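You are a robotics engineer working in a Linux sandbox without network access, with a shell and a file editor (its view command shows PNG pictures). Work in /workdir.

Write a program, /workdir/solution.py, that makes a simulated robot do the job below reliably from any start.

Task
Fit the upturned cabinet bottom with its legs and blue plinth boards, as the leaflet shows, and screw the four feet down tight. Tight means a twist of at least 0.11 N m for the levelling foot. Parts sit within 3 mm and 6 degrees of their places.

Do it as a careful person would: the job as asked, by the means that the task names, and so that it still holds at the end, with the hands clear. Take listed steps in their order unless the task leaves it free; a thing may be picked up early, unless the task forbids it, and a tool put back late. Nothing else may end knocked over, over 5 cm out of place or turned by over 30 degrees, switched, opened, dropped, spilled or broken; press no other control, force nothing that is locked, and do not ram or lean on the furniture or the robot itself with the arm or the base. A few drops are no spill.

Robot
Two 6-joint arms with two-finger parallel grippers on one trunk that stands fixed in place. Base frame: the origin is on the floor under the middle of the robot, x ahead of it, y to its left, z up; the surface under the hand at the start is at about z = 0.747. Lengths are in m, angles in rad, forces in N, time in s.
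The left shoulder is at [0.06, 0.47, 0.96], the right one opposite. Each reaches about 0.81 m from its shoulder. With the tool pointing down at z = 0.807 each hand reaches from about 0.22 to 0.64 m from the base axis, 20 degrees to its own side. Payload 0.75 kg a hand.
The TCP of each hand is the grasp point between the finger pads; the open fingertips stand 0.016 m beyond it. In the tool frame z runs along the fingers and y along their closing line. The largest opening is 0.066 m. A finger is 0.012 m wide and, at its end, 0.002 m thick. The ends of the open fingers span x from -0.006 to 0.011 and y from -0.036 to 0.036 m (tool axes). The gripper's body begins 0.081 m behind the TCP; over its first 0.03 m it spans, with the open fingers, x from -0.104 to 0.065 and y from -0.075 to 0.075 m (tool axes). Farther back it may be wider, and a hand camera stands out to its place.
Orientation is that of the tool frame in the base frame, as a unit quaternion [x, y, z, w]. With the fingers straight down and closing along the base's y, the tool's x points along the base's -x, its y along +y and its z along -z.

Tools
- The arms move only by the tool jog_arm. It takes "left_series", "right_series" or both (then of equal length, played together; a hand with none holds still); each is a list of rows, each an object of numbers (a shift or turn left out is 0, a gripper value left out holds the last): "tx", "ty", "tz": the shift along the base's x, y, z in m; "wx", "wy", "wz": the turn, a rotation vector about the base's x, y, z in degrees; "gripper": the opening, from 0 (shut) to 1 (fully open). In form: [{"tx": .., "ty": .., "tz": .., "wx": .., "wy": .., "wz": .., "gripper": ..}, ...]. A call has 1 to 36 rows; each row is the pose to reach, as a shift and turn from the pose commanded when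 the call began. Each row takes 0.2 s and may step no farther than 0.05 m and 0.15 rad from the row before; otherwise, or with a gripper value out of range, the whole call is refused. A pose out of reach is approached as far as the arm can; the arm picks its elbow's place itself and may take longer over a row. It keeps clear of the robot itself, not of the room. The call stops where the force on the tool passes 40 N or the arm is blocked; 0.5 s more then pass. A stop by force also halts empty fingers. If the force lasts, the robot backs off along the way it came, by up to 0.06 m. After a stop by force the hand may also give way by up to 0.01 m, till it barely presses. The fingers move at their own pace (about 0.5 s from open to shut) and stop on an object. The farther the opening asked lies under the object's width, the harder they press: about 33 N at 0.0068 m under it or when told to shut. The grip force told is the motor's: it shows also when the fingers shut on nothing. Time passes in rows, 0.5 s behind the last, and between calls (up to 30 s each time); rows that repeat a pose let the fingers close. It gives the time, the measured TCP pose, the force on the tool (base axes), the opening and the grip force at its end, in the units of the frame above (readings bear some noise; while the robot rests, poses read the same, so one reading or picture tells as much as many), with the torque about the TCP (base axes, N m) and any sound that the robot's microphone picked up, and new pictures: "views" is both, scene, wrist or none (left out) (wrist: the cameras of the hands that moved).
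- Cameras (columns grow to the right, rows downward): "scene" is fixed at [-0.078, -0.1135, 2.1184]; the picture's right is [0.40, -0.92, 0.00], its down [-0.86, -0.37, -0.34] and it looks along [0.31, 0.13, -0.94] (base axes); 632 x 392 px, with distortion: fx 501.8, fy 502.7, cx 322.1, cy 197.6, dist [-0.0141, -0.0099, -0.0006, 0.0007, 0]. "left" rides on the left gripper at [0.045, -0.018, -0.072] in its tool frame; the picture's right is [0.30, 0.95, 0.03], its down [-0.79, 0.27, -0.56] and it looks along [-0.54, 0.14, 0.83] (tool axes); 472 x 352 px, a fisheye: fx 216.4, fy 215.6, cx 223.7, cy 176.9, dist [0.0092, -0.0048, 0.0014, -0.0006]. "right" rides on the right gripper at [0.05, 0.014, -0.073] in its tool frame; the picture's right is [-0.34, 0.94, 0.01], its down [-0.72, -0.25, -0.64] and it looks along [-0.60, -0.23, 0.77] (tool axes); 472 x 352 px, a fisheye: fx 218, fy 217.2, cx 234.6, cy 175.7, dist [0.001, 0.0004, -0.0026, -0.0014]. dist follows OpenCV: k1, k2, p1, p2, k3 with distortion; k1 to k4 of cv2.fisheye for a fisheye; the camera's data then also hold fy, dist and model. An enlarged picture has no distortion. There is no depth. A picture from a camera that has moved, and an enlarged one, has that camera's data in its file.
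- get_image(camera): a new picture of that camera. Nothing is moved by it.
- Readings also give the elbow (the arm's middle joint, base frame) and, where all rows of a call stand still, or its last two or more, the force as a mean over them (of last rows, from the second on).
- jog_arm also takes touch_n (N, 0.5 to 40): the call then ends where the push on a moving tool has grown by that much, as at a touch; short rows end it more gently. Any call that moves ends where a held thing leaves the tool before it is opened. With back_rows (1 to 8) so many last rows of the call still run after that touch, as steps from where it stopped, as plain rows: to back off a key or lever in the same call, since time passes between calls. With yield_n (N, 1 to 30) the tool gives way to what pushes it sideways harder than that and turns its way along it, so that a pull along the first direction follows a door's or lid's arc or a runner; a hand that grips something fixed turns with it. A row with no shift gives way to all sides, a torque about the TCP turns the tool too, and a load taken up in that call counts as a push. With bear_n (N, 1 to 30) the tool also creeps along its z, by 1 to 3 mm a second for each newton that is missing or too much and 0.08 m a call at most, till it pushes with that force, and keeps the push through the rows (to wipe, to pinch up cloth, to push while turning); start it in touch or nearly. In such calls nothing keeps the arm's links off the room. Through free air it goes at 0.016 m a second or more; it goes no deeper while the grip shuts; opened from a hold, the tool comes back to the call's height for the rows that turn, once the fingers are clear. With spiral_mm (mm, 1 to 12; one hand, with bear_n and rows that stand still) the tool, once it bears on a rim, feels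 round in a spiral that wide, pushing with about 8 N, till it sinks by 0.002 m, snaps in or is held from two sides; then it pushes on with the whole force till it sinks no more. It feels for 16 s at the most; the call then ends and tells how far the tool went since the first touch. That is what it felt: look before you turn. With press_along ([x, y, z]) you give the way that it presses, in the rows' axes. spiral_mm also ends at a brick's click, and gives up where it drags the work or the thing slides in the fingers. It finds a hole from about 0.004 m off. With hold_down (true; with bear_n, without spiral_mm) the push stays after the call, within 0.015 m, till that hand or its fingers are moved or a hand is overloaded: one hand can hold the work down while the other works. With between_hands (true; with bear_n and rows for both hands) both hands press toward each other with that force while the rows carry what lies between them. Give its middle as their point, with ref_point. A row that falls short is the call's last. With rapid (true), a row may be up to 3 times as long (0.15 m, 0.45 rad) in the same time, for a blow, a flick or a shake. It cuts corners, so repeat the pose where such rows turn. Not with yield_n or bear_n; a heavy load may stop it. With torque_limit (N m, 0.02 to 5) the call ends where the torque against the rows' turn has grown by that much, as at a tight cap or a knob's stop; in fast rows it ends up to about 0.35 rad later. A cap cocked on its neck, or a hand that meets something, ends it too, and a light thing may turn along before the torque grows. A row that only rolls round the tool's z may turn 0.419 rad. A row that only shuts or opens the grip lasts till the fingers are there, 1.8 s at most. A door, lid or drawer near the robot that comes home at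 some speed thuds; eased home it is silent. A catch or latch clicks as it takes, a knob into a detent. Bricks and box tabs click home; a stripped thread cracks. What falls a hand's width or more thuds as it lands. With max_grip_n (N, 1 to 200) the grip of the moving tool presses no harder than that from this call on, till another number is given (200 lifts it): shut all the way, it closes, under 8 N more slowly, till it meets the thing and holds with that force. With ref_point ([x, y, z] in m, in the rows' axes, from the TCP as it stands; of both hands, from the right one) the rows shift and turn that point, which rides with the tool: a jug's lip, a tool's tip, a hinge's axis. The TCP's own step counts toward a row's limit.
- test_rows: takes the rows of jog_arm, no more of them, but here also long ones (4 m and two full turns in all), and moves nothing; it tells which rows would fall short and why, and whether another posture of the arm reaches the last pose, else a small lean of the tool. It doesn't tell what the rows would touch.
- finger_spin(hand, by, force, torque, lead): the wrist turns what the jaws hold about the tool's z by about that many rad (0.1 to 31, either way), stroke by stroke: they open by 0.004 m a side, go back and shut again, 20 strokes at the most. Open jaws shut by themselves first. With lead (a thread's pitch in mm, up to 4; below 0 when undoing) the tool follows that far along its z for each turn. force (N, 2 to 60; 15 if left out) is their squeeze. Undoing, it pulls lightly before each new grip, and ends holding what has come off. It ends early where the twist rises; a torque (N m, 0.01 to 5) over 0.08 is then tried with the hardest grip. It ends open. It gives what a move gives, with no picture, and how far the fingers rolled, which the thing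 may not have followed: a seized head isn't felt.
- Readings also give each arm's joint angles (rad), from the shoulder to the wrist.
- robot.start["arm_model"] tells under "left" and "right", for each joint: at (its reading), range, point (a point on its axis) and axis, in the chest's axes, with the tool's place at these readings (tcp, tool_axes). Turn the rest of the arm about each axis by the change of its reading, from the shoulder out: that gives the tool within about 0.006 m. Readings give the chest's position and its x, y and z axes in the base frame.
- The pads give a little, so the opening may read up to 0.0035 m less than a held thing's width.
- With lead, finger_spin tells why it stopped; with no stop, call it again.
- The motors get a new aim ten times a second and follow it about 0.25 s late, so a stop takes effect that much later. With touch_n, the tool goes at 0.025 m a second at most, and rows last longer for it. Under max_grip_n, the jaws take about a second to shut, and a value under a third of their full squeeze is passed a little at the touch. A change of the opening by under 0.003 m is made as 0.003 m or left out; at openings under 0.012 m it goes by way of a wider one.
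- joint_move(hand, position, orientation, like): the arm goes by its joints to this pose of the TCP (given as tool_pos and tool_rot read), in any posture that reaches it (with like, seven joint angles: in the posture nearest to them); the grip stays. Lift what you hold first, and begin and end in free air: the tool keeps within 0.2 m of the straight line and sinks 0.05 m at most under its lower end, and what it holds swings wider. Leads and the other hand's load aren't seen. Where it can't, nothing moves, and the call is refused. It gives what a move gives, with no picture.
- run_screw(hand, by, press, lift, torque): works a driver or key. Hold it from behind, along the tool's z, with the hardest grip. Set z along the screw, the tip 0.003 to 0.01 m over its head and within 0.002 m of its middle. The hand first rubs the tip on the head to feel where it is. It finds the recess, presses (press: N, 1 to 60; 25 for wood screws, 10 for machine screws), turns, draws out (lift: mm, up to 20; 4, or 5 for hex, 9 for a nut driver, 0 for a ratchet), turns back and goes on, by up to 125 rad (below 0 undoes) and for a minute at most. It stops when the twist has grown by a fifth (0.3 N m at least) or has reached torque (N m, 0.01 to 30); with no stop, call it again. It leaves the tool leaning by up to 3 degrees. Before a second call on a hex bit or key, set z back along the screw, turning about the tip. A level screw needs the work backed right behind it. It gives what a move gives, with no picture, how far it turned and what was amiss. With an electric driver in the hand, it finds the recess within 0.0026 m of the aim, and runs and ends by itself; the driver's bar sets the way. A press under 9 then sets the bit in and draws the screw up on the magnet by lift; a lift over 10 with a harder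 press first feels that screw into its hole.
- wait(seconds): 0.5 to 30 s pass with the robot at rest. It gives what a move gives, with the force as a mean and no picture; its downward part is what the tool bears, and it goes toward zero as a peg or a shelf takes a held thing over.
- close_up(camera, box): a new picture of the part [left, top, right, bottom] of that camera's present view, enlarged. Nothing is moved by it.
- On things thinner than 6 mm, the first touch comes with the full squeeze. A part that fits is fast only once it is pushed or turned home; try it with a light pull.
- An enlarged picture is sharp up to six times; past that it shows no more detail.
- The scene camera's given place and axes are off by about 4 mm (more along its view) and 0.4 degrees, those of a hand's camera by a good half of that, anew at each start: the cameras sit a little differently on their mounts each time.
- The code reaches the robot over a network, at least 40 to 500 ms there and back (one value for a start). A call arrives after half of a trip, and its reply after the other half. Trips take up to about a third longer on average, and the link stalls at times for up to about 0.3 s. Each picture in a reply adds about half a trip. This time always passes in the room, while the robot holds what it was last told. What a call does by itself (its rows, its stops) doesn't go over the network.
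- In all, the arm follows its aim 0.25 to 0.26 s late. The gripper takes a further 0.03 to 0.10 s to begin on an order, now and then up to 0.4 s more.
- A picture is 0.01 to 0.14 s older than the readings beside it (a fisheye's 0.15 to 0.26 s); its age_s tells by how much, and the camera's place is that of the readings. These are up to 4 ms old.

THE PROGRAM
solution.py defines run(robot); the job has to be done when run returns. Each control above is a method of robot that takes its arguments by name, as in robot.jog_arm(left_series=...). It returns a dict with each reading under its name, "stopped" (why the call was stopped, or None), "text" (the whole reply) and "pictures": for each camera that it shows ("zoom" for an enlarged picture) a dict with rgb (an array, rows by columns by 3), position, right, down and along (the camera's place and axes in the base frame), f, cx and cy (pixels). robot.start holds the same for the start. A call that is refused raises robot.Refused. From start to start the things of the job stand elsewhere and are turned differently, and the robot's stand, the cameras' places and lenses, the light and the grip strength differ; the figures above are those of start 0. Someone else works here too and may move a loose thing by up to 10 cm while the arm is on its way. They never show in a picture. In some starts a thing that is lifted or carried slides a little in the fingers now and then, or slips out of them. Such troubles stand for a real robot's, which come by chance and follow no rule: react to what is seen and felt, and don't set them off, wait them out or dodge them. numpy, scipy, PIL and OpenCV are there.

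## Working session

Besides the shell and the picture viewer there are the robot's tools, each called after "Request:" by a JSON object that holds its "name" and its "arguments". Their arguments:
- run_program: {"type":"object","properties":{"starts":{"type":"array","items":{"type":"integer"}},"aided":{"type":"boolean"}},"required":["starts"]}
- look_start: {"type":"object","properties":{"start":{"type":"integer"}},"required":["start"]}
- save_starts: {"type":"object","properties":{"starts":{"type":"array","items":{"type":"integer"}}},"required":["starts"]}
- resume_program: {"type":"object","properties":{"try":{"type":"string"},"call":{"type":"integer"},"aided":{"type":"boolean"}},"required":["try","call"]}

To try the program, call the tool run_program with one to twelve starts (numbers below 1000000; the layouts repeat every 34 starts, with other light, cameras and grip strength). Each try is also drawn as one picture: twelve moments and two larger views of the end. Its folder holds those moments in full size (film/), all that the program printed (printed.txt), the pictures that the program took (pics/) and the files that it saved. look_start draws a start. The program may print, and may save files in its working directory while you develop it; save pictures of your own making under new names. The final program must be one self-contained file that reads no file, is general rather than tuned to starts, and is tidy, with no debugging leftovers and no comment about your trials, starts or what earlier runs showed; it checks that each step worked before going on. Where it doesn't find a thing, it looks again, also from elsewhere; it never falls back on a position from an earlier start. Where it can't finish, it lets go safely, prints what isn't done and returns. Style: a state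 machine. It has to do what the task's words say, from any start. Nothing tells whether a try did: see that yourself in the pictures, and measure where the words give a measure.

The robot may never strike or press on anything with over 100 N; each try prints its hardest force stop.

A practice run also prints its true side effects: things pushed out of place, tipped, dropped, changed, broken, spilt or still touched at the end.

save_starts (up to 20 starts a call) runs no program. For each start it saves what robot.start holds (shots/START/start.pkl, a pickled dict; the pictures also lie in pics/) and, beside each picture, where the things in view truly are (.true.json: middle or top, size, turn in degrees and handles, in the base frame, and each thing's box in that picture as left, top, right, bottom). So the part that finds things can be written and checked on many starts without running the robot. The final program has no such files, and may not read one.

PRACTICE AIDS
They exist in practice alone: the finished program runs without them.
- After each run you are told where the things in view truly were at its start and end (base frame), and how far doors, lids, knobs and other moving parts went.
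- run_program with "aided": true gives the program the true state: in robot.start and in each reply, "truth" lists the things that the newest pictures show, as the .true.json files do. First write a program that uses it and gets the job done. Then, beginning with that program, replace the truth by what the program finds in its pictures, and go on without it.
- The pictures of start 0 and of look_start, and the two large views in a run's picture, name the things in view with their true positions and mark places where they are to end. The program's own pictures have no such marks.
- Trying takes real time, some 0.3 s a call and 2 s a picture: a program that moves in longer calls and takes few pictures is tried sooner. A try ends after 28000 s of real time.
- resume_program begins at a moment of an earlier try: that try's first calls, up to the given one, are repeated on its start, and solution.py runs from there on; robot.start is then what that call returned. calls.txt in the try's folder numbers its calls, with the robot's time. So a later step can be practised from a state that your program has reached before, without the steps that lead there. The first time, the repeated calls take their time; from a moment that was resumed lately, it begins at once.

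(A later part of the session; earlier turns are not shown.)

```bash
cd /workdir; ls runs | tail -14; ls runs/049_start151/pics | wc -l; cat runs/049_start151/printed.txt | tail -40; echo ----; cat runs/049_start146/printed.txt | tail -20; wc -l src/*.py solution.py
```

```text
046_start141
046_start66
047_start141
047_start66
048_start141
048_start19
048_start21
048_start66
049_start146
049_start147
049_start148
049_start149
049_start150
049_start151
688
Not done: near right leg, far long board, near long board, left short board, right short board, far left foot, far right foot, near left foot, near right foot
----
Not done: right short board
   174 src/a_geom.py
   199 src/b_shapes.py
   280 src/c_vision.py
   152 src/d_kin.py
   272 src/e_arm.py
   235 src/f_plan.py
   288 src/g_find.py
   186 src/h_kit.py
   868 src/i_job.py
  2667 solution.py
  5321 total
```

View /workdir/runs/049_start151/film.png

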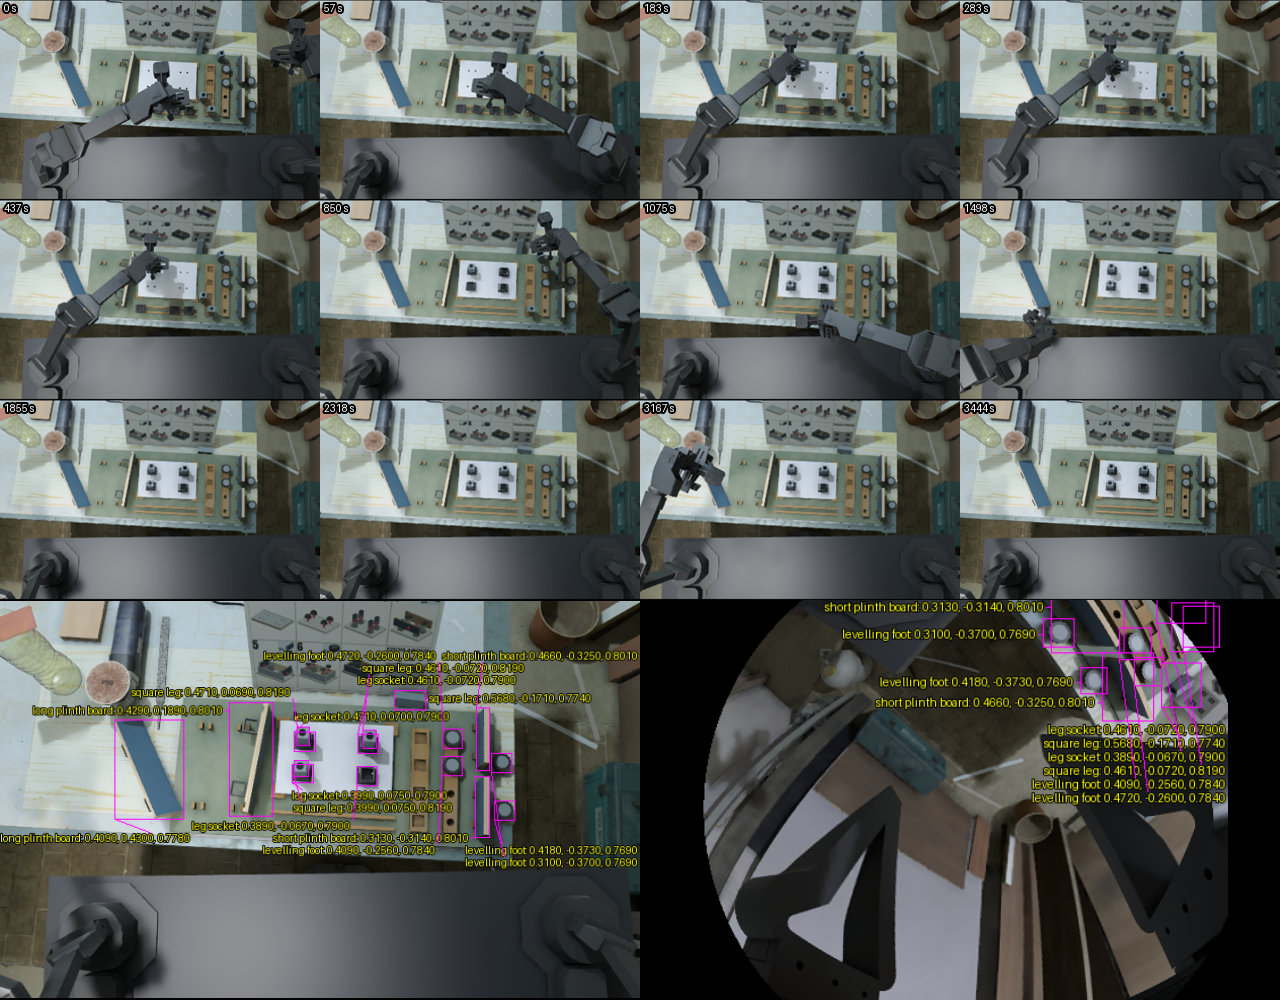

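```bash
cd /workdir; cat src/i_job.py | sed -n 1,470p
```

```text
# ---------------------------------------------------------------- the job

# Arm, point looked at (mm on the panel), distance, and turn of the view against the panel.
STATIONS = (('left', 60, 110, 0.28, -45), ('left', 240, 80, 0.38, 10), ('left', 340, 30, 0.36, -85),
            ('right', -20, 60, 0.32, 0), ('right', -220, 60, 0.36, 0), ('right', -320, -10, 0.34, 80))
# Where a missing part is sought in turn (mm on the panel); None stands for the whole kit.
LOOKOUTS = (None, (-120, -130), (120, -130), None, (-340, -110), (400, -60), (-340, 90), (400, 110))
# Arm, point looked at (mm on the panel) and turn of the view, for measuring the finished work.
CHECKPOINTS = (('right', -115, 0, 0), ('left', 0, 70, -90), ('left', 115, 0, -180))
SAFE_HEIGHT = 0.115
HOVER = 0.04
GOOD_FIT = 0.55
TOLERANCE = 3 * MM
THREAD_PITCH = 3 * MM
IN_BORE = 1.8 * MM
FREE_TURN = 880 * DEG
TWIST = 0.17
TIME_LIMIT = 6000
REVIEWS = 14

# How far a fitted part may be expected off its place: millimetres along its axes, and radians about them.
PLAY = dict(socket=(0.3, 0.3, 0.2, 0.01, 0.01, 0.01), leg=(1.2, 1.2, 0.2, 0.03, 0.03, 0.03),
            long=(1.5, 1.5, 0.1, 0.006, 0.001, 0.012), short=(1.5, 2.5, 0.1, 0.006, 0.002, 0.06),
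            foot=(2.5, 2.5, 0.3, 0.03, 0.03, 0.2))

# The pushes in newtons with which a part is tried in its place, and then sent home.
PUSHES = dict(socket=(8, 22, 30), leg=(8, 22, 30), long=(5, 9, 15, 24), short=(3.5, 4.5, 8, 14), foot=(4,))

# How far in millimetres from the sighted bore a foot's stem feels for it, try by try.
FEELING = (0, 0, 0.8, 1.5, 1.5, 1.5, 2.2, 2.2, 2.2, 2.8, 2.8, 2.8, 3.5, 3.5, 3.5, 4.5, 4.5, 4.5, 7)


class Job:
    """The state machine: each state is a method that returns the next one."""

    def __init__(self, robot):
        self.arms = {side: Arm(robot, side) for side in ('left', 'right')}
        self.arms['left'].other, self.arms['right'].other = self.arms['right'], self.arms['left']
        self.kit = Kit()
        self.arm = self.arms['left']
        self.level = 0.9
        self.sightings = []
        self.surveys = self.hunts = self.reviews = self.faults = 0
        self.slot = self.part = self.move = self.spot = None
        self.rng = np.random.default_rng(1)

    # ---- moving

    def use(self, arm):
        """Makes this arm the working one, and parks the other over its own side."""
        other = self.arm = arm.other
        park = pose(rot(0.5 * np.sign(other.chain.shoulder[1]) * Z) @ DOWN,
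                    other.chain.shoulder * [1, 1.2, 1] + [0.2, 0, 0.16])
        if norm(gap(other.T, park)[:3]) > 0.05:
            self.travel(park)
        self.arm = arm

    def travel(self, T, width=None):
        """Goes to a pose over all that stands on the table; tells whether it got there."""
        arm, riders = self.arm, hand_points(FULL_OPEN)[0]
        if arm.held is not None:
            riders = np.r_[riders, apply(inv(arm.T) @ arm.carried, self.shape.corners)]
        return not arm.swing(T, riders, self.level, width)['stopped']

    def withdraw(self, distance=HOVER):
        return not self.arm.line(shift(-distance * way_in(self.arm.T)) @ self.arm.T, 0.008)['stopped']

    def let_go(self):
        arm = self.arm
        arm.relax()
        self.part.T, arm.held = arm.carried, None
        arm.grip(max(arm.width, self.grasps.width) + 9 * MM)
        self.withdraw()

    def hover(self, goal, height, tries=3):
        """Holds the carried part over a goal."""
        self.arm.poise(self.arm.tool_for(shift(height * Z) @ goal), point=self.tip, within=1.1 * MM, tries=tries)

    def press(self, goal, force, step, stop=-4 * MM):
        """Pushes the carried part down to so far over a goal; tells how high it ends."""
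        self.arm.push(self.arm.tool_for(shift(stop * Z) @ goal), self.tip, force, step)
        return self.offset(goal)[2]

    def aim_beside(self, opening, distance, count):
        """An aim so far from an opening, in another direction for each count, that allows for the arm's drift."""
        return shift(distance * rot(2.4 * count * Z) @ X - self.move.drift) @ opening

    def try_at(self, aim, force, stop):
        """Presses the carried part on its opening and notes where it lands; tells how high it ends."""
        height = self.press(aim, force, 3.5 * MM, stop)
        self.part.T = shift(height * Z + self.move.drift) @ aim
        if len(self.leads) == 1:
            self.move.drift = 0.6 * self.move.drift + 0.4 * self.offset(aim)[:3] * [1, 1, 0]
        return height

    def ease_in(self, goal, end, room):
        """Dips one end of a short board into its groove, eases that long board outward, and lets the other end down."""
        arm, dips = self.arm, {e: turn(e * 4.5 * DEG * Y) for e in (end, -end)}
        end = max(dips, key=lambda e: min(self.slack_over(goal @ dips[e]), 0))
        dip, outward = dips[end], shift(end * room * X)
        self.hover(goal @ inv(outward) @ dip, self.depth + 9 * MM, tries=4)
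        self.press(goal @ inv(outward) @ dip, PUSHES['short'][0], 3.5 * MM, self.depth)
        for _ in range(2):
            arm.line(arm.tool_for(shift(self.depth * Z) @ goal @ outward @ dip), 0.002)
        arm.line(arm.tool_for(shift((self.depth - 4.5 * MM) * Z) @ goal @ outward), 0.0015, free=False)

    def slack_over(self, goal):
        return self.arm.slack(self.arm.tool_for(shift((self.depth + 9 * MM) * Z) @ goal))

    def within_reach(self, goal):
        """Whether the hand has the reach and the room to take the part to a goal, as it now holds it."""
        arm = self.arm
        room = self.kit.terrain(self.part).clearance(apply(arm.tool_for(goal), hand_points(arm.width)[0])).min()
        return room > -MM and self.slack_over(goal) > -4 * MM

    def upright_at(self, place):
        """The pose in which the carried part stands upright at a place, turned as it is now."""
        return pose(rot(heading(self.arm.carried[:3, 0]) * Z), place[:3, 3])

    def offset(self, goal):
        return gap(goal, self.arm.carried, at(goal, self.leads.mean(0)))

    def lead_offsets(self):
        return apply(self.arm.carried, self.leads) - apply(self.move.goal, self.leads)

    @property
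    def leads(self):
        return self.slot.leads * self.kit.k * MM

    @property
    def depth(self):
        return self.slot.depth * self.kit.k * MM

    @property
    def tip(self):
        """The carried part's leading point in the tool's frame."""
        return at(inv(self.arm.T) @ self.arm.carried, self.leads.mean(0))

    @property
    def shape(self):
        return self.kit.shapes[self.part.kind]

    @property
    def grasps(self):
        return self.kit.grasps(self.part.kind)

    @property
    def holding(self):
        return -5 * MM < self.arm.width - self.grasps.width < (15 if self.move.skew else 2.5) * MM

    # ---- seeing

    def sight_panel(self, view, fit):
        """Keeps a view of the panel for the calibration, if the fit is a good one."""
        if fit.score < 0.7 or fit.count < 120:
            return False
        T = fit.T if fit.T[1, 0] > 0 else fit.T @ turn(np.pi * Z)
        mistrust = 1 + (max(0.9 - fit.score, 0) / 0.05) ** 2
        self.sightings.append((view, inv(T) @ view.T, self.kit.k, mistrust * fit.noise()))
        self.calibrate(T if len(self.sightings) == 1 else self.kit.P)
        return True

    def calibrate(self, guess):
        """Finds the panel's pose and the kit's scale that suit all sightings best, and both arms' errors."""
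        def surprises(x):
            P, found, last = pose(rot(x[3] * Z), x[:3]), [[(x[4] - 0.96) / 0.04]], {}
            for arm in self.arms.values():
                arm.calibration.reset()
            for view, camera, k, noise in self.sightings:
                calibration, q = view.arm.calibration, view.arm.chain.angles(view.reading)
                calibration.moved(q - last.get(view.arm, q))
                last[view.arm] = q
                measured = P @ pose(camera[:3, :3], camera[:3, 3] * x[4] / k)
                found.append(calibration.update(view.reading, measured, noise, P[:3, 3]))
                view.T = calibration.camera(view.reading)
            return np.concatenate(found)
        x = np.r_[guess[:3, 3], heading(guess[:3, 0]), self.kit.k]
        for _ in range(2):
            now = surprises(x)
            slope = np.array([surprises(x + step) - now for step in 1e-4 * np.eye(5)]).T / 1e-4
            x = x - np.linalg.lstsq(slope, now, rcond=None)[0]
        surprises(x)
        self.kit.settle(pose(rot(x[3] * Z), x[:3]), x[4])
        self.level = x[2] + SAFE_HEIGHT

    def fix(self, views, others):
        """Corrects the working arm's calibration by where its camera sees the work."""
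        arm, P, work = self.arm, self.kit.P, self.kit.work()
        pivot = at(P, work.middle)
        doubt = 2 * arm.calibration.doubt(arm.reading, pivot) + covariance(0.5 * MM, 0.002)
        fit = search(work, P, views, doubt + slide(1.5 * MM), others, tries=4000, keep=3)
        if fit.score < 0.58:
            fit = better(fit, search(work, P, views, 5 * doubt + slide(3 * MM), others, tries=10000, keep=3))
        if fit.score < 0.5 and fit.count > 150:
            wide = search(work, P, views, doubt + slide(15 * MM), others, tries=30000)
            fit = wide if wide.score > max(fit.score + 0.12, 0.55) else fit
        if fit.score < 0.45 or fit.count < (40 if fit.score > 0.65 else 80):
            return False
        for each in self.arms.values():
            each.calibration.loosen(2 * max(norm(gap(P, fit.T, pivot)[:2]) - 2 * MM, 0) * (fit.score > 0.53))
        arm.calibration.update(arm.reading, P @ inv(fit.T) @ arm.camera, fit.noise(), pivot)
        for view in views:
            view.T = arm.camera
        return True

    def fit_part(self, T, views, spread, others=Solids(), tries=6000):
        """The fit of the present part round a pose. A foot is round, so its turn is kept as it was."""
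        if self.part.kind != 'foot':
            return search(self.shape, T, views, spread, others, tries)
        fit = search(self.shape, T, views, spread + covariance(0, [0, 0, 0.2], T[:3, :3]), others, tries)
        fit.T = fit.T @ turn((T[:3, 2] @ gap(fit.T, T)[3:]) * Z)
        return fit

    def locate(self, views, spread):
        """The fit of the present part where it lies.

        A socket looks much the same after a quarter turn, and only the bore tells a leg's ends apart."""
        kit, part = self.kit, self.part
        others = kit.solids(part).near(part.T[:3, 3], 0.15)
        fit = self.fit_part(part.T, views, spread, others)
        if fit.score < 0.65:
            fit = better(fit, self.fit_part(part.T, views, spread + covariance(2 * MM, 0.13), others, 20000))
        if part.kind == 'socket':
            fit = better(fit, self.fit_part(fit.T @ turn(np.pi / 2 * Z), views, spread, others))
        if part.kind == 'short' and (abs(kit.misfit(self.slot, fit.T)[:3]) < [7 * MM, 7 * MM, 2 * MM]).all():
            fit.T = slide_to_ends(self.shape, fit.T, views)
        if part.kind == 'leg':
            fit.T = max(fit.T, fit.T @ self.shape.flip, key=lambda T: bore_shows(kit, T, views, others))
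        return fit

    def check_hand(self):
        """Sees how the part sits in the hand, and the hand over the work; gives the wide and the close view."""
        arm = self.arm
        whole = arm.look()
        close = arm.zoom(np.r_[apply(self.move.goal, self.shape.corners), apply(arm.carried, self.shape.corners)], 40)
        views, pad = [close, whole][:len(self.leads)], at(arm.T, PAD)
        spread = covariance([3.5 * MM, 0.8 * MM, 4 * MM], [0.016, 0.13, 0.016], arm.T[:3, :3],
                            at(arm.carried, self.shape.middle) - pad)
        fit = self.fit_part(arm.carried, views, spread)
        for swing in (0, -18, 18, -36, 36):
            if fit.score < GOOD_FIT + 0.07 * (swing == 0 or len(views) > 1):
                swung = nudge(arm.carried, np.r_[0, 0, 0, swing * DEG * arm.T[:3, 1]], pad)
                wider = spread + (2 if swing else 7) * covariance([4 * MM, MM, 5 * MM], 0.02, arm.T[:3, :3])
                fit = better(fit, self.fit_part(swung, views, wider, tries=20000))
        if fit.score > 0.45:
            arm.held = inv(arm.camera) @ fit.T
        self.fix([whole, close], self.shape.solids.moved(arm.carried) + self.kit.loose_solids(self.part))
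        return [whole, close]

    def sight_opening(self, views):
        """The goal, moved as far as the parts that it goes into sit off their places, and how far these close in."""
        kit, goal = self.kit, self.move.goal
        points = apply(shift(self.depth * Z) @ goal, self.leads)
        shifts = np.zeros_like(points)
        for i, mate in enumerate(map(kit.mate, points)):
            if mate:
                home, shape = kit.homes(mate)[0], kit.shapes[mate.kind]
                others = kit.work(mate).solids.moved(kit.P) + self.shape.solids.moved(self.arm.carried)
                if mate.kind == 'long':
                    play = covariance([MM, 1.2 * MM, 0.3 * MM], [0.012, 0.004, 0.012], kit.P[:3, :3])
                    fit = search(shape, home, views, play, others)
                else:
                    sway = 2.5 if self.slot.kind == 'foot' else 1.0
                    play = covariance([0.7 * MM * sway, 0.7 * MM * sway, 0.2 * MM], [0.005 * sway ** 2] * 2 + [0.01])
                    fit = refine(shape, home, views[1:], play, others, (4 * sway, 3 * sway, 2 * sway, 2, 1.5))
                shifts[i] = (at(fit.T @ inv(home), points[i]) - points[i]) * [1, 1, 0] * (fit.score > 0.5)
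        arms = points - points.mean(0)
        yaw = np.cross(arms, shifts).sum(0) / ((arms ** 2).sum() + 1e-9)
        return nudge(goal, np.r_[shifts.mean(0), yaw], points.mean(0)), -(shifts * unit(arms)).sum()

    def peek(self):
        """Sights the opening from aside, where there is room, since a socket or foot in the hand hides it."""
        arm, goal, height = self.arm, self.move.goal, self.depth + 0.018
        aside = shift(-0.03 * unit(arm.T[:3, 0] * [1, 1, 0])) @ goal
        points = np.r_[apply(aside, self.shape.points), apply(arm.tool_for(aside), hand_points(arm.width)[0])]
        room = self.kit.terrain(self.part).clearance(points + height * Z).min()
        self.hover(aside if room > 3 * MM else goal, height, tries=1)
        return self.sight_opening(self.check_hand())[0]

    def look_into(self, leg):
        """A view of one end of a leg that lies."""
        arm, axis = self.arm, unit(leg.T[:3, 2] * [1, 1, 0])
        ends = (-1, 1) if abs(leg.T[2, 2]) < 0.2 else (np.sign(leg.T[2, 2]),)
        poses = np.array([arm.vantage(self.kit.middle(leg) + end * 0.15 * axis + 0.04 * ahead, 0.19, heading(ahead))
                          for end in ends for ahead in (np.cross(Z, axis), np.cross(axis, Z))])
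        costs = pose_costs(arm, poses, self.kit.terrain(), FULL_OPEN, 0)
        if np.isfinite(costs.min()):
            self.travel(poses[costs.argmin()], FULL_OPEN)
        return arm.zoom(apply(leg.T, self.shape.corners), 45)

    def feel_rim(self, opening):
        """The height at which a foot's stem stands on its leg, beside the bore."""
        beside = shift(8 * MM * self.kit.P[:3, 0]) @ opening
        self.hover(beside, self.depth + 4.5 * MM, tries=2)
        height = self.press(beside, PUSHES['foot'][0], 3.5 * MM, self.depth - 5 * MM)
        self.arm.relax()
        return height

    def scan(self, views, spot=None, radius=0.0):
        """Adds the missing parts that these views show."""
        kit = self.kit
        scout = Scout(kit, views, spot, radius)
        scout.explain(kit.fitted_solids() + kit.loose_solids())
        for part in scout.find(kit.missing()):
            if part.fallen:
                part.T = search(kit.shapes[part.kind], part.T, views, covariance(3 * MM, 0.12), tries=20000).T
            if not kit.is_fitted(part):
                kit.loose.append(part)

    def measure(self):
        """The fits of all fitted parts against the panel, from views over three of its sides."""
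        kit, stations = self.kit, []
        for side, x, y, yaw in CHECKPOINTS:
            self.use(self.arms[side])
            arm = self.arm
            self.travel(arm.vantage(kit.point(x, y, 40), 0.25, heading(kit.P[:3, 0]) + yaw * DEG), FULL_OPEN)
            stations.append([arm.look()] + [
                arm.zoom(np.array([kit.point(135 * i, 88 * j), kit.point(50 * i, 10 * j, 85)]), 25)
                for i in (-1, 1) for j in (-1, 1) if i * x + j * y > 0])
            self.fix(stations[-1], kit.loose_solids())
        slots = [slot for slot in kit.slots if slot.done]
        kinds, homes = [slot.kind for slot in slots], [kit.homes(slot)[0] for slot in slots]
        plays = [covariance(np.array(PLAY[kind][:3]) * MM, PLAY[kind][3:], T[:3, :3]) for kind, T in zip(kinds, homes)]
        fits = fit_together([kit.shapes[kind] for kind in ['panel'] + kinds], [kit.P] + homes,
                            [covariance(1e-6, 1e-6)] + plays, stations, covariance(3 * MM, 0.01))[1:]
        for kind, fit in zip(kinds, fits):
            if kind == 'short':
                fit.T = slide_to_ends(kit.shapes[kind], fit.T, sum(stations, []))
        return dict(zip(slots, fits))

    def let_down(self):
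        self.kit.letdowns.append((self.part.kind, self.kit.middle(self.part), self.part.T @ self.move.grasp))

    def lose(self, spot):
        """Gives up what was known of the present part, and looks for it round a spot."""
        self.kit.loose.remove(self.part)
        self.arm.held, self.spot = None, spot
        return self.inspect

    # ---- planning

    def slot_costs(self, costs):
        """A foot's place counts only where the hand can go on to turn it clockwise."""
        if self.slot.kind != 'foot':
            return costs
        lengths = run_lengths(np.isfinite(costs)[::-1])[::-1]
        return costs + np.where(lengths > 2, 6 / np.maximum(lengths, 1), np.inf)

    def stops(self, part, terrain, lying):
        kit = self.kit
        tilts = (0,) + LYING[part.kind] * (lying and part.kind in ('socket', 'leg', 'foot'))
        places = [resting_places(part.kind, kit.shapes[part.kind], kit.P, kit.k, terrain, tilt) for tilt in tilts]
        stops, tolls = map(np.concatenate, zip(*places))
        if part.kind in ('leg', 'foot'):
            roll = heading(part.T[2]) - np.pi / 2
            stops = stops @ turn((wrap(roll, np.pi / (12 if part.kind == 'foot' else 2)) - roll) * Z)
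        tolls = tolls + 8 * self.slot.unhooked * (stops[:, 2, 3] > kit.P[2, 3] - 5 * MM)
        return stops, tolls + sum(8 * (norm(stops[:, :3, 3] - spot) < 0.04) for spot in kit.bumps)

    def first_move(self, part, terrain, poses, onward, goals, margin, skew, squeeze):
        """The cheapest move to one of these poses, of which the first so many are goals."""
        kit, arms, grasps = self.kit, list(self.arms.values()), self.kit.grasps(part.kind)
        opening, squared = min(grasps.width + margin, FULL_OPEN), nudge(part.T, np.r_[0, 0, 0, skew * Z], kit.middle(part))
        rise = self.slot.rise * MM if self.slot.unhooked else 0.05
        costs = onward + cost_table(arms, grasps, squared[None], terrain, opening, rise=rise, squeeze=squeeze)
        costs += np.tile(kit.shunning(squared @ grasps.poses), 2)
        costs += max(0, 4 - part.evidence) - (part is self.part) + 2 * (opening < grasps.opening)
        if skew:
            costs += 2 + abs(skew) * (3 + 15 * angle_between(poses[:, 2:3, :3], part.T[2, :3]))
        if skew or self.slot.unhooked:
            costs[:goals] = np.inf
        i, arm, j = np.unravel_index(costs.argmin(), (len(poses), len(arms), len(grasps.poses)))
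        twist = inv(part.T) @ squared
        return Move(costs.min(), arms[arm], twist @ grasps.poses[j], opening, poses[i] @ inv(twist), i < goals, skew)

    def plan(self, part, effort):
        """The first move of the cheapest way to the slot: at effort 0 straight there, at 1 also by way of
        places where the part stands, at 2 also by those where it lies, and with cramped or skew grasps."""
        kit, arms = self.kit, list(self.arms.values())
        grasps, terrain, goals = kit.grasps(part.kind), kit.terrain(part), kit.homes(self.slot)
        if part.fallen:
            return plan_pry(arms, part, kit.shapes[part.kind], grasps.width, terrain, kit.shunning)
        started = kit.started(self.slot, part)
        if started:
            goals = goals[[norm(gap(goals, part.T)[:, 3:]).argmin()]]
            if part.kind == 'foot':
                return plan_stroke(arms, grasps, part.T, goals[0], terrain, kit.shunning)
        poses, squeeze = goals, 2.5 * MM * (effort > 1)
        ends = cost_table(arms, grasps, goals, terrain, grasps.width + 9 * MM, rise=self.slot.rise * MM,
                          squeeze=squeeze * (part.kind == 'short'))
        onward = 1.5 * self.slot_costs(ends)
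        if effort:
            stops, tolls = self.stops(part, terrain, effort > 1)
            between = cost_table(arms, grasps, stops, terrain, grasps.opening)
            poses, onward = np.r_[goals, stops], np.r_[onward, onward_costs(onward, between, tolls)]
        skewed = [(20, -15), (20, 15), (24, -30), (24, 30), (24, 45)] * (not started)
        manners = [(16, 0)] + ([(9, 0)] + skewed) * (effort > 1)
        return min((self.first_move(part, terrain, poses, onward, len(goals), margin * MM, skew * DEG, squeeze)
                    for margin, skew in manners), key=lambda move: move.cost)

    def fault(self, slot, fit):
        """How far a fitted part is off its place: endlessly if it is gone, and not at all if it can't be made out."""
        if fit.score < 0.4:
            return np.inf if fit.score < 0.3 and fit.count > 100 else 0.0
        return norm(self.kit.misfit(slot, fit.T)[:3])

    def wants_work(self, slot, fits):
        """Whether a fitted part is off its place and can be put right; the oftener that was done, the less is asked.

        Where a short board is off, so may be the ends of the long ones that guide it."""
        fit, fault = fits[slot], self.fault(slot, fits[slot])
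        if fault in (0, np.inf):
            return fault > 0
        urgent = fault > TOLERANCE or slot.unhooked
        shorts = [s for s in fits if s.kind == 'short' and not s.unhooked and self.fault(s, fits[s]) < 2.2 * MM]
        if slot.kind == 'long' and len(shorts) < 2:
            fault += (0.3 + DIM['groove_x'] * abs(self.kit.misfit(slot, fit.T)[5])) * MM
        if fault < (1.55 + 0.25 * (slot.kind == 'foot') + 0.3 * slot.reopened) * MM and not urgent:
            return False
        self.slot, slot.done = slot, False
        cost = self.plan(Part(slot.kind, fit.T, 9, True), 2 if urgent or fault > 2.2 * MM else 0).cost
        slot.done = True
        return cost < (np.inf if urgent else 14)

    def unhooked(self, slot, fits):
        """Whether an end of a short board stands beside its groove, or only at its mouth once the legs were righted."""
        if slot.kind != 'short' or fits[slot].score < 0.4:
            return False
        beside, within = self.kit.in_grooves(fits, slot)
        leniency = 0.3 * MM * slot.reopened
        righted = self.reviews > 2 or not any(s.kind == 'foot' and self.wants_work(s, fits) for s in fits)
        return beside > 2 * MM + leniency or (righted and within < 0.6 * MM - leniency)

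    # ---- states

    def gauge(self):
        """Measures how each camera sits on its hand, if need be against other backgrounds."""
        for arm in self.arms.values():
            arm.grip(FULL_OPEN)
            for yaw in (0.6, -0.6, 1.2, 0):
                if arm.gauge():
                    break
                self.use(arm)
                self.travel(arm.vantage(np.array([0.4, arm.chain.shoulder[1] / 3, 0.775]), 0.36, yaw))
        return self.seek_panel

    def seek_panel(self):
        for side, x, y in (('left', 0.45, 0.1), ('left', 0.58, 0.1), ('left', 0.45, 0.3), ('right', 0.45, -0.1)):
            self.use(self.arms[side])
            self.travel(self.arm.vantage(np.array([x, y, 0.775]), 0.38, 0), FULL_OPEN)
            view = self.arm.look()
            if self.sight_panel(view, find_panel(view, self.kit.shapes['panel'], 0.775)):
                return self.survey
        return self.finish

    def survey(self):
        """Looks over the whole kit; the first time it also calibrates, later it looks from other places."""
        kit, first = self.kit, self.surveys == 0
        views = [s[0] for s in self.sightings if first]
        for side, *station in STATIONS:
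            x, y, distance, yaw = station + (not first) * self.rng.normal(size=4) * [50, 60, 0.02, 30]
            self.use(self.arms[side])
            arm = self.arm
            self.travel(arm.vantage(kit.point(x, y), distance, heading(kit.P[:3, 0]) + (yaw - 90) * DEG), FULL_OPEN)
            view = arm.look()
            views.append(view)
            panel, doubt = kit.shapes['panel'], 2 * arm.calibration.doubt(arm.reading, kit.P[:3, 3])
            if not first:
```

```bash
cd /workdir; cat src/f_plan.py; cat sm.py | head -40; cat tt.py | head -30
```

```text
# ---------------------------------------------------------------- room to move, grasps and regrasps

FULL_TURN = np.arange(0, 360, 4) * DEG
PAD = np.array([3, 0, 7]) * MM
FINGERTIP = np.array([3, 0, 16]) * MM


class Terrain:
    """A map of heights that tells how far points are from whatever stands on the table."""

    CELL = 1.5 * MM
    CORNER = np.array([0.05, -0.75])
    RADII = np.array([0, 1, 2, 3, 4, 6, 8, 11]) * CELL

    def __init__(self, solids, ground):
        self.height = np.full((620, 1100), ground, np.float32)
        for T, half, is_round in zip(solids.T, solids.half, solids.is_round):
            extent = abs(T[:2, :3]) @ half
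            low, high = self._cells(T[:2, 3] - extent), self._cells(T[:2, 3] + extent) + 1
            window = self.height[low[0]:high[0], low[1]:high[1]]
            xy = (np.stack(np.indices(window.shape), -1) + low) * self.CELL + self.CORNER
            p, up = (xy - T[:2, 3]) @ T[:2, :3], np.where(abs(T[2, :3]) < 1e-6, 1e-6, T[2, :3])
            a, b = (-half - 0.3 * MM - p) / up, (half + 0.3 * MM - p) / up
            top = np.maximum(a, b).min(-1)
            hit = np.minimum(a, b).max(-1) < top
            if is_round and abs(up[2]) > 0.98:
                hit &= norm(p[..., :2]) < half[0] + MM
            np.maximum(window, np.where(hit, top + T[2, 3], 0), out=window, casting='unsafe')
        sizes = np.rint(2 * self.RADII / self.CELL).astype(int) + 1
        self.grown = np.stack([cv2.dilate(self.height, cv2.getStructuringElement(cv2.MORPH_ELLIPSE, (n, n)))
                               for n in sizes], -1)

    def _cells(self, xy):
        return np.clip(np.rint((xy - self.CORNER) / self.CELL).astype(int), 0, np.array(self.height.shape) - 1)

    def heights(self, points):
        ij = self._cells(points[..., :2])
        return self.grown[ij[..., 0], ij[..., 1]]

    def clearance(self, points):
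        above = points[..., 2:].astype(np.float32) - self.heights(points)
        beside = np.sqrt((np.maximum(above, 0) ** 2 + self.RADII.astype(np.float32) ** 2).min(-1))
        return np.where(above[..., 0] < 0, above[..., 0], beside)


def hand_points(width):
    """Points on the fingers and the gripper's body, and the room that each of them needs."""
    points = []
    for z in np.array([16, 10, 3, -5, -14, -24, -35, -47, -60, -75]) * MM:
        x0, x1, thick = finger_section(max(z, -60 * MM))
        points += [(x, side * (width / 2 + y), z) for x in (x0, (x0 + x1) / 2, x1)
                   for y in (0, thick) for side in (-1, 1)]
    for x0, x1, y, z0, z1 in np.array([(-35, 35, 75, -111, -81), (-104, -35, 35, -150, -81),
                                       (35, 68, 33, -111, -59), (-38, 38, 38, -230, -150)]) * MM:
        xs, ys = (np.linspace(a, b, int((b - a) / 0.017) + 2) for a, b in ((x0, x1), (-y, y)))
        points += [(a, b, z1) for a in xs for b in ys]
        points += [(a, b, z0) for a in (x0, x1) for b in (-y, 0, y)]
    points = np.array(points)
    return points, np.interp(-points[:, 2], [-0.016, 0.03, 0.07], [1.0 * MM, 2.0 * MM, 5 * MM])


def way_in(T):
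    """The steepest way down that lies in the plane of the finger pads."""
    return unit(T[2, 1] * T[:3, 1] - Z)


class Grasps:
    """The ways to hold one kind of part: the tool's poses in the part's frame, and their costs."""

    def __init__(self, kind, shape, k):
        d, pad = DIM, np.array([2, 0, 12]) * MM if kind == 'foot' else PAD
        if kind == 'socket':
            width, axes, spots = 2 * d['cup'], (X, Y), [((0, 0, 17.5), 0)]
        elif kind == 'leg':
            width, axes, spots = 2 * d['leg'], (X, Y), [((0, 0, 54), 0), ((0, 0, 38), 0.5), ((0, 0, 17), 0.8)]
        elif kind == 'foot':
            width, spots = 2 * d['foot_r'], [((0, 0, 6), 0)]
            axes = [rot(i * np.pi / 12 * Z) @ X for i in range(12)]
        else:
            offsets = (0, 15, 30) if kind == 'short' else (0, 20, 40, 75, 105)
            width, axes = 2 * d['board'], (Y,)
            spots = [((s * x, 0, 53), (x / 45) ** 2) for x in offsets for s in ((-1, 1) if x else (1,))]
            spots += [((0, 0, 62), 2)]
        self.width = width * k * MM
        self.opening = min(self.width + 16 * MM, FULL_OPEN)
        poses, costs = [], []
        leans = np.arange(-180, 180, 7.5) if kind in ('socket', 'leg', 'foot') else np.arange(-60, 61, 7.5)
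        for (spot, cost), axis, side, lean in itertools.product(spots, axes, (-1, 1), leans):
            R = np.c_[np.cross(side * axis, -Z), side * axis, -Z] @ rot(lean * DEG * Y)
            for shallow in range(1 + (abs(lean) > dict(socket=50, leg=25, foot=115).get(kind, 180))):
                poses.append(pose(R, np.array(spot) * k * MM - R @ (pad + shallow * 4.5 * MM * Z)))
                costs.append(cost + shallow)
        poses = np.array(poses)
        clear = shape.solids.distance(apply(poses, hand_points(self.width + 3 * MM)[0])).min(1) > 0.5 * MM
        self.poses, self.costs = poses[clear], np.array(costs)[clear]


def pose_costs(arm, tools, terrain, opening, rise=0.05, squeeze=0.0):
    """How awkward it is for an arm to bring its open hand to each of these poses from so far above.

    The squeeze is how much of its margin of room the hand may give up."""
    shape, tools = tools.shape[:-2], tools.reshape(-1, 4, 4)
    costs = np.full(len(tools), np.inf)
    lean = np.arccos(np.clip(-tools[:, 2, 2], -1, 1))
    index = np.flatnonzero((lean < 62 * DEG) & (abs(tools[:, 2, 1]) < 0.8)
                           & (norm(arm.chain.wrist(tools) - arm.chain.shoulder) < arm.chain.reach + 0.03))
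    if not len(index):
        return costs.reshape(shape)
    readings = arm.calibration.reading_for(tools[index], rounds=1)
    slack = np.minimum(arm.chain.slack(readings), arm.chain.slack(shift(rise * Z) @ readings) + 2 * MM)
    spin = arm.chain.angles(readings)[:, 5]
    index, spin, slack = index[slack > 0], spin[slack > 0], slack[slack > 0]
    points, needs = hand_points(opening)
    room = in_batches(lambda some: (terrain.clearance(apply(some, points)) - needs).min(1), tools[index], 1000)
    wants = np.maximum(1 - np.array([room / (4 * MM), slack / 0.015, slack / 0.04]), 0)
    costs[index] = np.where(room < -squeeze, np.inf,
                            (lean[index] / (30 * DEG)) ** 2 + 0.03 * spin ** 2 + [2, 1.5, 0.9] @ wants ** 2)
    return costs.reshape(shape)


class Move:
    """One arm takes a part with this grasp and puts it at the goal; final tells a place from a stop on the way.

    A grasp with a skew doesn't meet the part's faces squarely, so the part may turn in it.
    The drift is how far beside its aim the arm has been seen to land the part,
    and the rim is the height at which it has felt the part stand on its opening."""

    def __init__(self, cost, arm, grasp, opening, goal, final, skew=0.0):
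        self.cost, self.arm, self.grasp, self.opening = cost, arm, grasp, opening
        self.goal, self.final, self.skew = goal, final, skew
        self.drift, self.rim = np.zeros(3), np.inf


class Pry(Move):
    """The hand comes down beside a fallen board, slides under its edge, and holds it square once it is raised."""

    def __init__(self, cost, arm, opening, beside, under, square):
        super().__init__(cost, arm, beside, opening, None, False)
        self.under, self.square = under, square


def cost_table(arms, grasps, poses, terrain, opening, **options):
    """A row of costs for each pose of a part, with a column for each arm and grasp."""
    def rows(some):
        tools = some[:, None] @ grasps.poses
        return np.hstack([pose_costs(arm, tools, terrain, opening, **options) + grasps.costs / 2 for arm in arms])
    return in_batches(rows, poses, 30)


def onward_costs(ends, between, tolls):
    """For each stop, arm and grasp: the cost of getting a part to a goal once it is put down so.

    ends and between are the cost tables of the goals and of the stops."""
    remaining = np.full(len(between), np.inf)
    for _ in range(4):
        by_grasp = np.r_[ends, between + remaining[:, None]].min(0)
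        remaining = (between + by_grasp).min(1) + tolls
    return between + remaining[:, None]


def sweep(T, axis, angles):
    """The poses that T passes in turning clockwise about the upright line through a point."""
    return nudge(T, np.outer(angles, np.r_[0, 0, 0, -Z]), axis)


def run_lengths(good):
    """For each place round a circle: how many good places follow one another from there on."""
    return np.cumprod([np.roll(good, -i, 0) for i in range(len(good))], 0).sum(0)


def stroke_lengths(arm, tools, terrain, opening):
    """For each pose of a sweep: through how many of the poses the hand can turn on from there."""
    return run_lengths(np.isfinite(pose_costs(arm, tools, terrain, opening, 0.035)) & (arm.slack(tools) > 4 * MM))


def plan_stroke(arms, grasps, T, seat, terrain, shunning):
    """The grasp from which a foot that stands in its leg can be turned farthest, unless it is shunned."""
    moves, seat = [], pose(rot(heading(T[:3, 0]) * Z), seat[:3, 3])
    for arm, grasp in itertools.product(arms, grasps.poses[(grasps.poses[:, 0, 1] > 0.999) & (grasps.poses[:, 2, 2] < -0.5)]):
        tools = sweep(seat @ grasp, seat[:3, 3], FULL_TURN)
        lengths = stroke_lengths(arm, tools, terrain, grasps.opening)
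        worth = lengths * (lengths > 5) / (1 + shunning(tools))
        cost = (1 + (np.arccos(min(1, -grasp[2, 2])) / (40 * DEG)) ** 2) / worth.max() if worth.any() else np.inf
        moves.append(Move(cost, arm, inv(pose(T[:3, :3], seat[:3, 3])) @ tools[worth.argmax()],
                          grasps.opening, seat, True))
    return min(moves, key=lambda move: move.cost)


def plan_pry(arms, part, shape, thickness, terrain, shunning):
    """The best way to get one fingertip beneath a long edge of a fallen board, and the other over its face."""
    manners = np.array(list(itertools.product(np.arange(-40, 41, 20) * MM, np.arange(-30, 31, 15) * DEG, (0, np.pi))))
    hands = np.array([pose(rot(lean * Y) @ rot(spin * Z) @ DOWN, x * X) for x, lean, spin in manners]) @ shift(-FINGERTIP)
    edge, moves = shift(shape.corners[:, 2].max() * Z), []
    sides = [pose()] + [shape.flip] * (part.kind == 'short')
    for side, skew, beneath in itertools.product(sides, np.arange(15, 51, 5) * DEG, np.array([2, 3.5, 5, 7, 10]) * MM):
        up, bite = np.sign((part.T @ side)[2, 1]), min(beneath / np.sin(skew), 22 * MM)
        opening = (thickness + beneath + 6 * MM) / np.cos(skew)
        corner = side @ edge @ shift(-up * thickness / 2 * Y) @ turn(-up * skew * X)
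        under, over = (corner @ shift(up * opening / 2 * Y + (rise - bite) * Z) @ hands for rise in (0, 0.04))
        back = shift((bite + 4 * MM) * side[:3, 2])
        path = part.T @ np.array([back @ under, back @ over, under])
        for arm in arms:
            costs = pose_costs(arm, path, terrain, opening, squeeze=2 * MM).max(0) + shunning(path[0])
            costs += (manners[:, 0] / 0.035) ** 2 + (skew / (30 * DEG)) ** 2 + 25 * MM / beneath
            i = costs.argmin()
            square = edge @ shift(-(bite + 3 * MM) * Z) @ hands[i]
            moves.append(Pry(costs[i], arm, opening, back @ under[i], under[i], square))
    return min(moves, key=lambda move: move.cost)


def resting_places(kind, shape, P, k, terrain, tilt):
    """Free places where a part can be put down with this tilt, and the cost of using each."""
    def spread_out(places, turns=12):
        spins = turn(np.outer(np.arange(turns) * 2 * np.pi / turns, Z))
        return (P @ shift(np.array(places) * k * MM)[:, None] @ spins).reshape(-1, 4, 4)
    places = list(itertools.product(range(-360, 361, 16), (-116, -60, -20, 0, 20, 60, 110, 145, 176), (0, MAT_Z)))
    grounds = spread_out(places + TRAY_LANDS * (kind == 'foot' and tilt > 0))
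    R, points = rot(tilt * DEG * X), thin(shape.points, 120)
    turned = shape.points @ R.T
    low = turned[:, 2].min()
    sole = thin(shape.points[turned[:, 2] < low + 2.5 * MM], 16)
    poses = grounds @ pose(R, -R @ sole.mean(0) * [1, 1, 0] - low * Z)
    ground, body = grounds[:, 2, 3:], apply(poses, points)
    free = (terrain.heights(body)[..., 4] < np.maximum(body[..., 2] - 4 * MM, ground + MM)).all(1)
    borne = (terrain.heights(apply(poses, 1.3 * sole - 0.3 * sole.mean(0)))[..., 0] > ground - MM).all(1)
    poses = poses[free & borne]
    costs = np.full(len(poses), 4.0 if tilt else 3.0 + 3 * (kind in NESTS))
    if kind in NESTS and not tilt:
        nests = spread_out(NESTS[kind], 2 if kind == 'socket' else 8)
        nests = nests[(terrain.heights(apply(nests, points))[..., 4] < nests[:, 2, 3:] + 3 * MM).all(1)]
        poses, costs = np.r_[poses, nests], np.r_[costs, np.full(len(nests), 3.0)]
    order = np.argsort(norm(poses[:, :2, 3] - [0.33, 0]) + np.random.default_rng(0).uniform(0, 0.25, len(poses)) + 0.05 * costs)
    return poses[order[:160]], costs[order[:160]]
import sys,glob,re
C=dict(LIFT_OUT='O',START_THREAD='',APPROACH='a',GRASP='g',CARRY='c',ENTER='E',BACK_OUT='B',SEAT='S',SCREW='w',SET_DOWN='D',VERIFY='V',INSPECT='I',SURVEY='Y',STOW='T',SLIPPED='!',REVIEW='R',CENTRE='',SHOVE='H',TIP='X')
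for p in sys.argv[1:]:
  for d in sorted(glob.glob('/workdir/runs/%s*'%p)):
    out=[];cur=None
    for l in open(d+'/trace.txt'):
        w=l.split()
        if w[0]=='APPROACH':
            m=re.match(r'APPROACH #(\d+) t=\d+ real=\d+ (.*) (left|right) cost \S+ final (\w+) lean (\d+)/(\d+)',l)
            name=''.join(x[0] for x in m[2].split()[:-1])+m[2].split()[-1][0].upper()
            if name!=cur: cur=name; out.append(' %s#%s:'%(name,m[1]))
            out.append('l' if m[3]=='left' else 'r')
        elif w[0] in C: out.append(C[w[0]])
        elif 'force on the tool' in l: out.append('F')
        elif 'reach' in l: out.append('^')
        elif '!!' in l and 'torque' not in l: out.append('?')
    s=''.join(out)
    s=re.sub(r'((l|r)gw)\1+',lambda m:'(%sw%d)'%(m[2],len(m[0])//3),s).replace('gcESV','.')
    print(d.split('/')[-1],s)
import sys,re,glob
d=glob.glob('/workdir/runs/%s*'%sys.argv[1])[0] if '_' in sys.argv[1] else None
a,b=map(int,sys.argv[2:4]); n=0
for l in open(d+'/trace.txt'):
    m=re.search(r'#(\d+)',l)
    if m: n=int(m[1])
    if a<=n<=b: print(re.sub(r' t=\d+ real=\d+','',l.strip())[:160])
```

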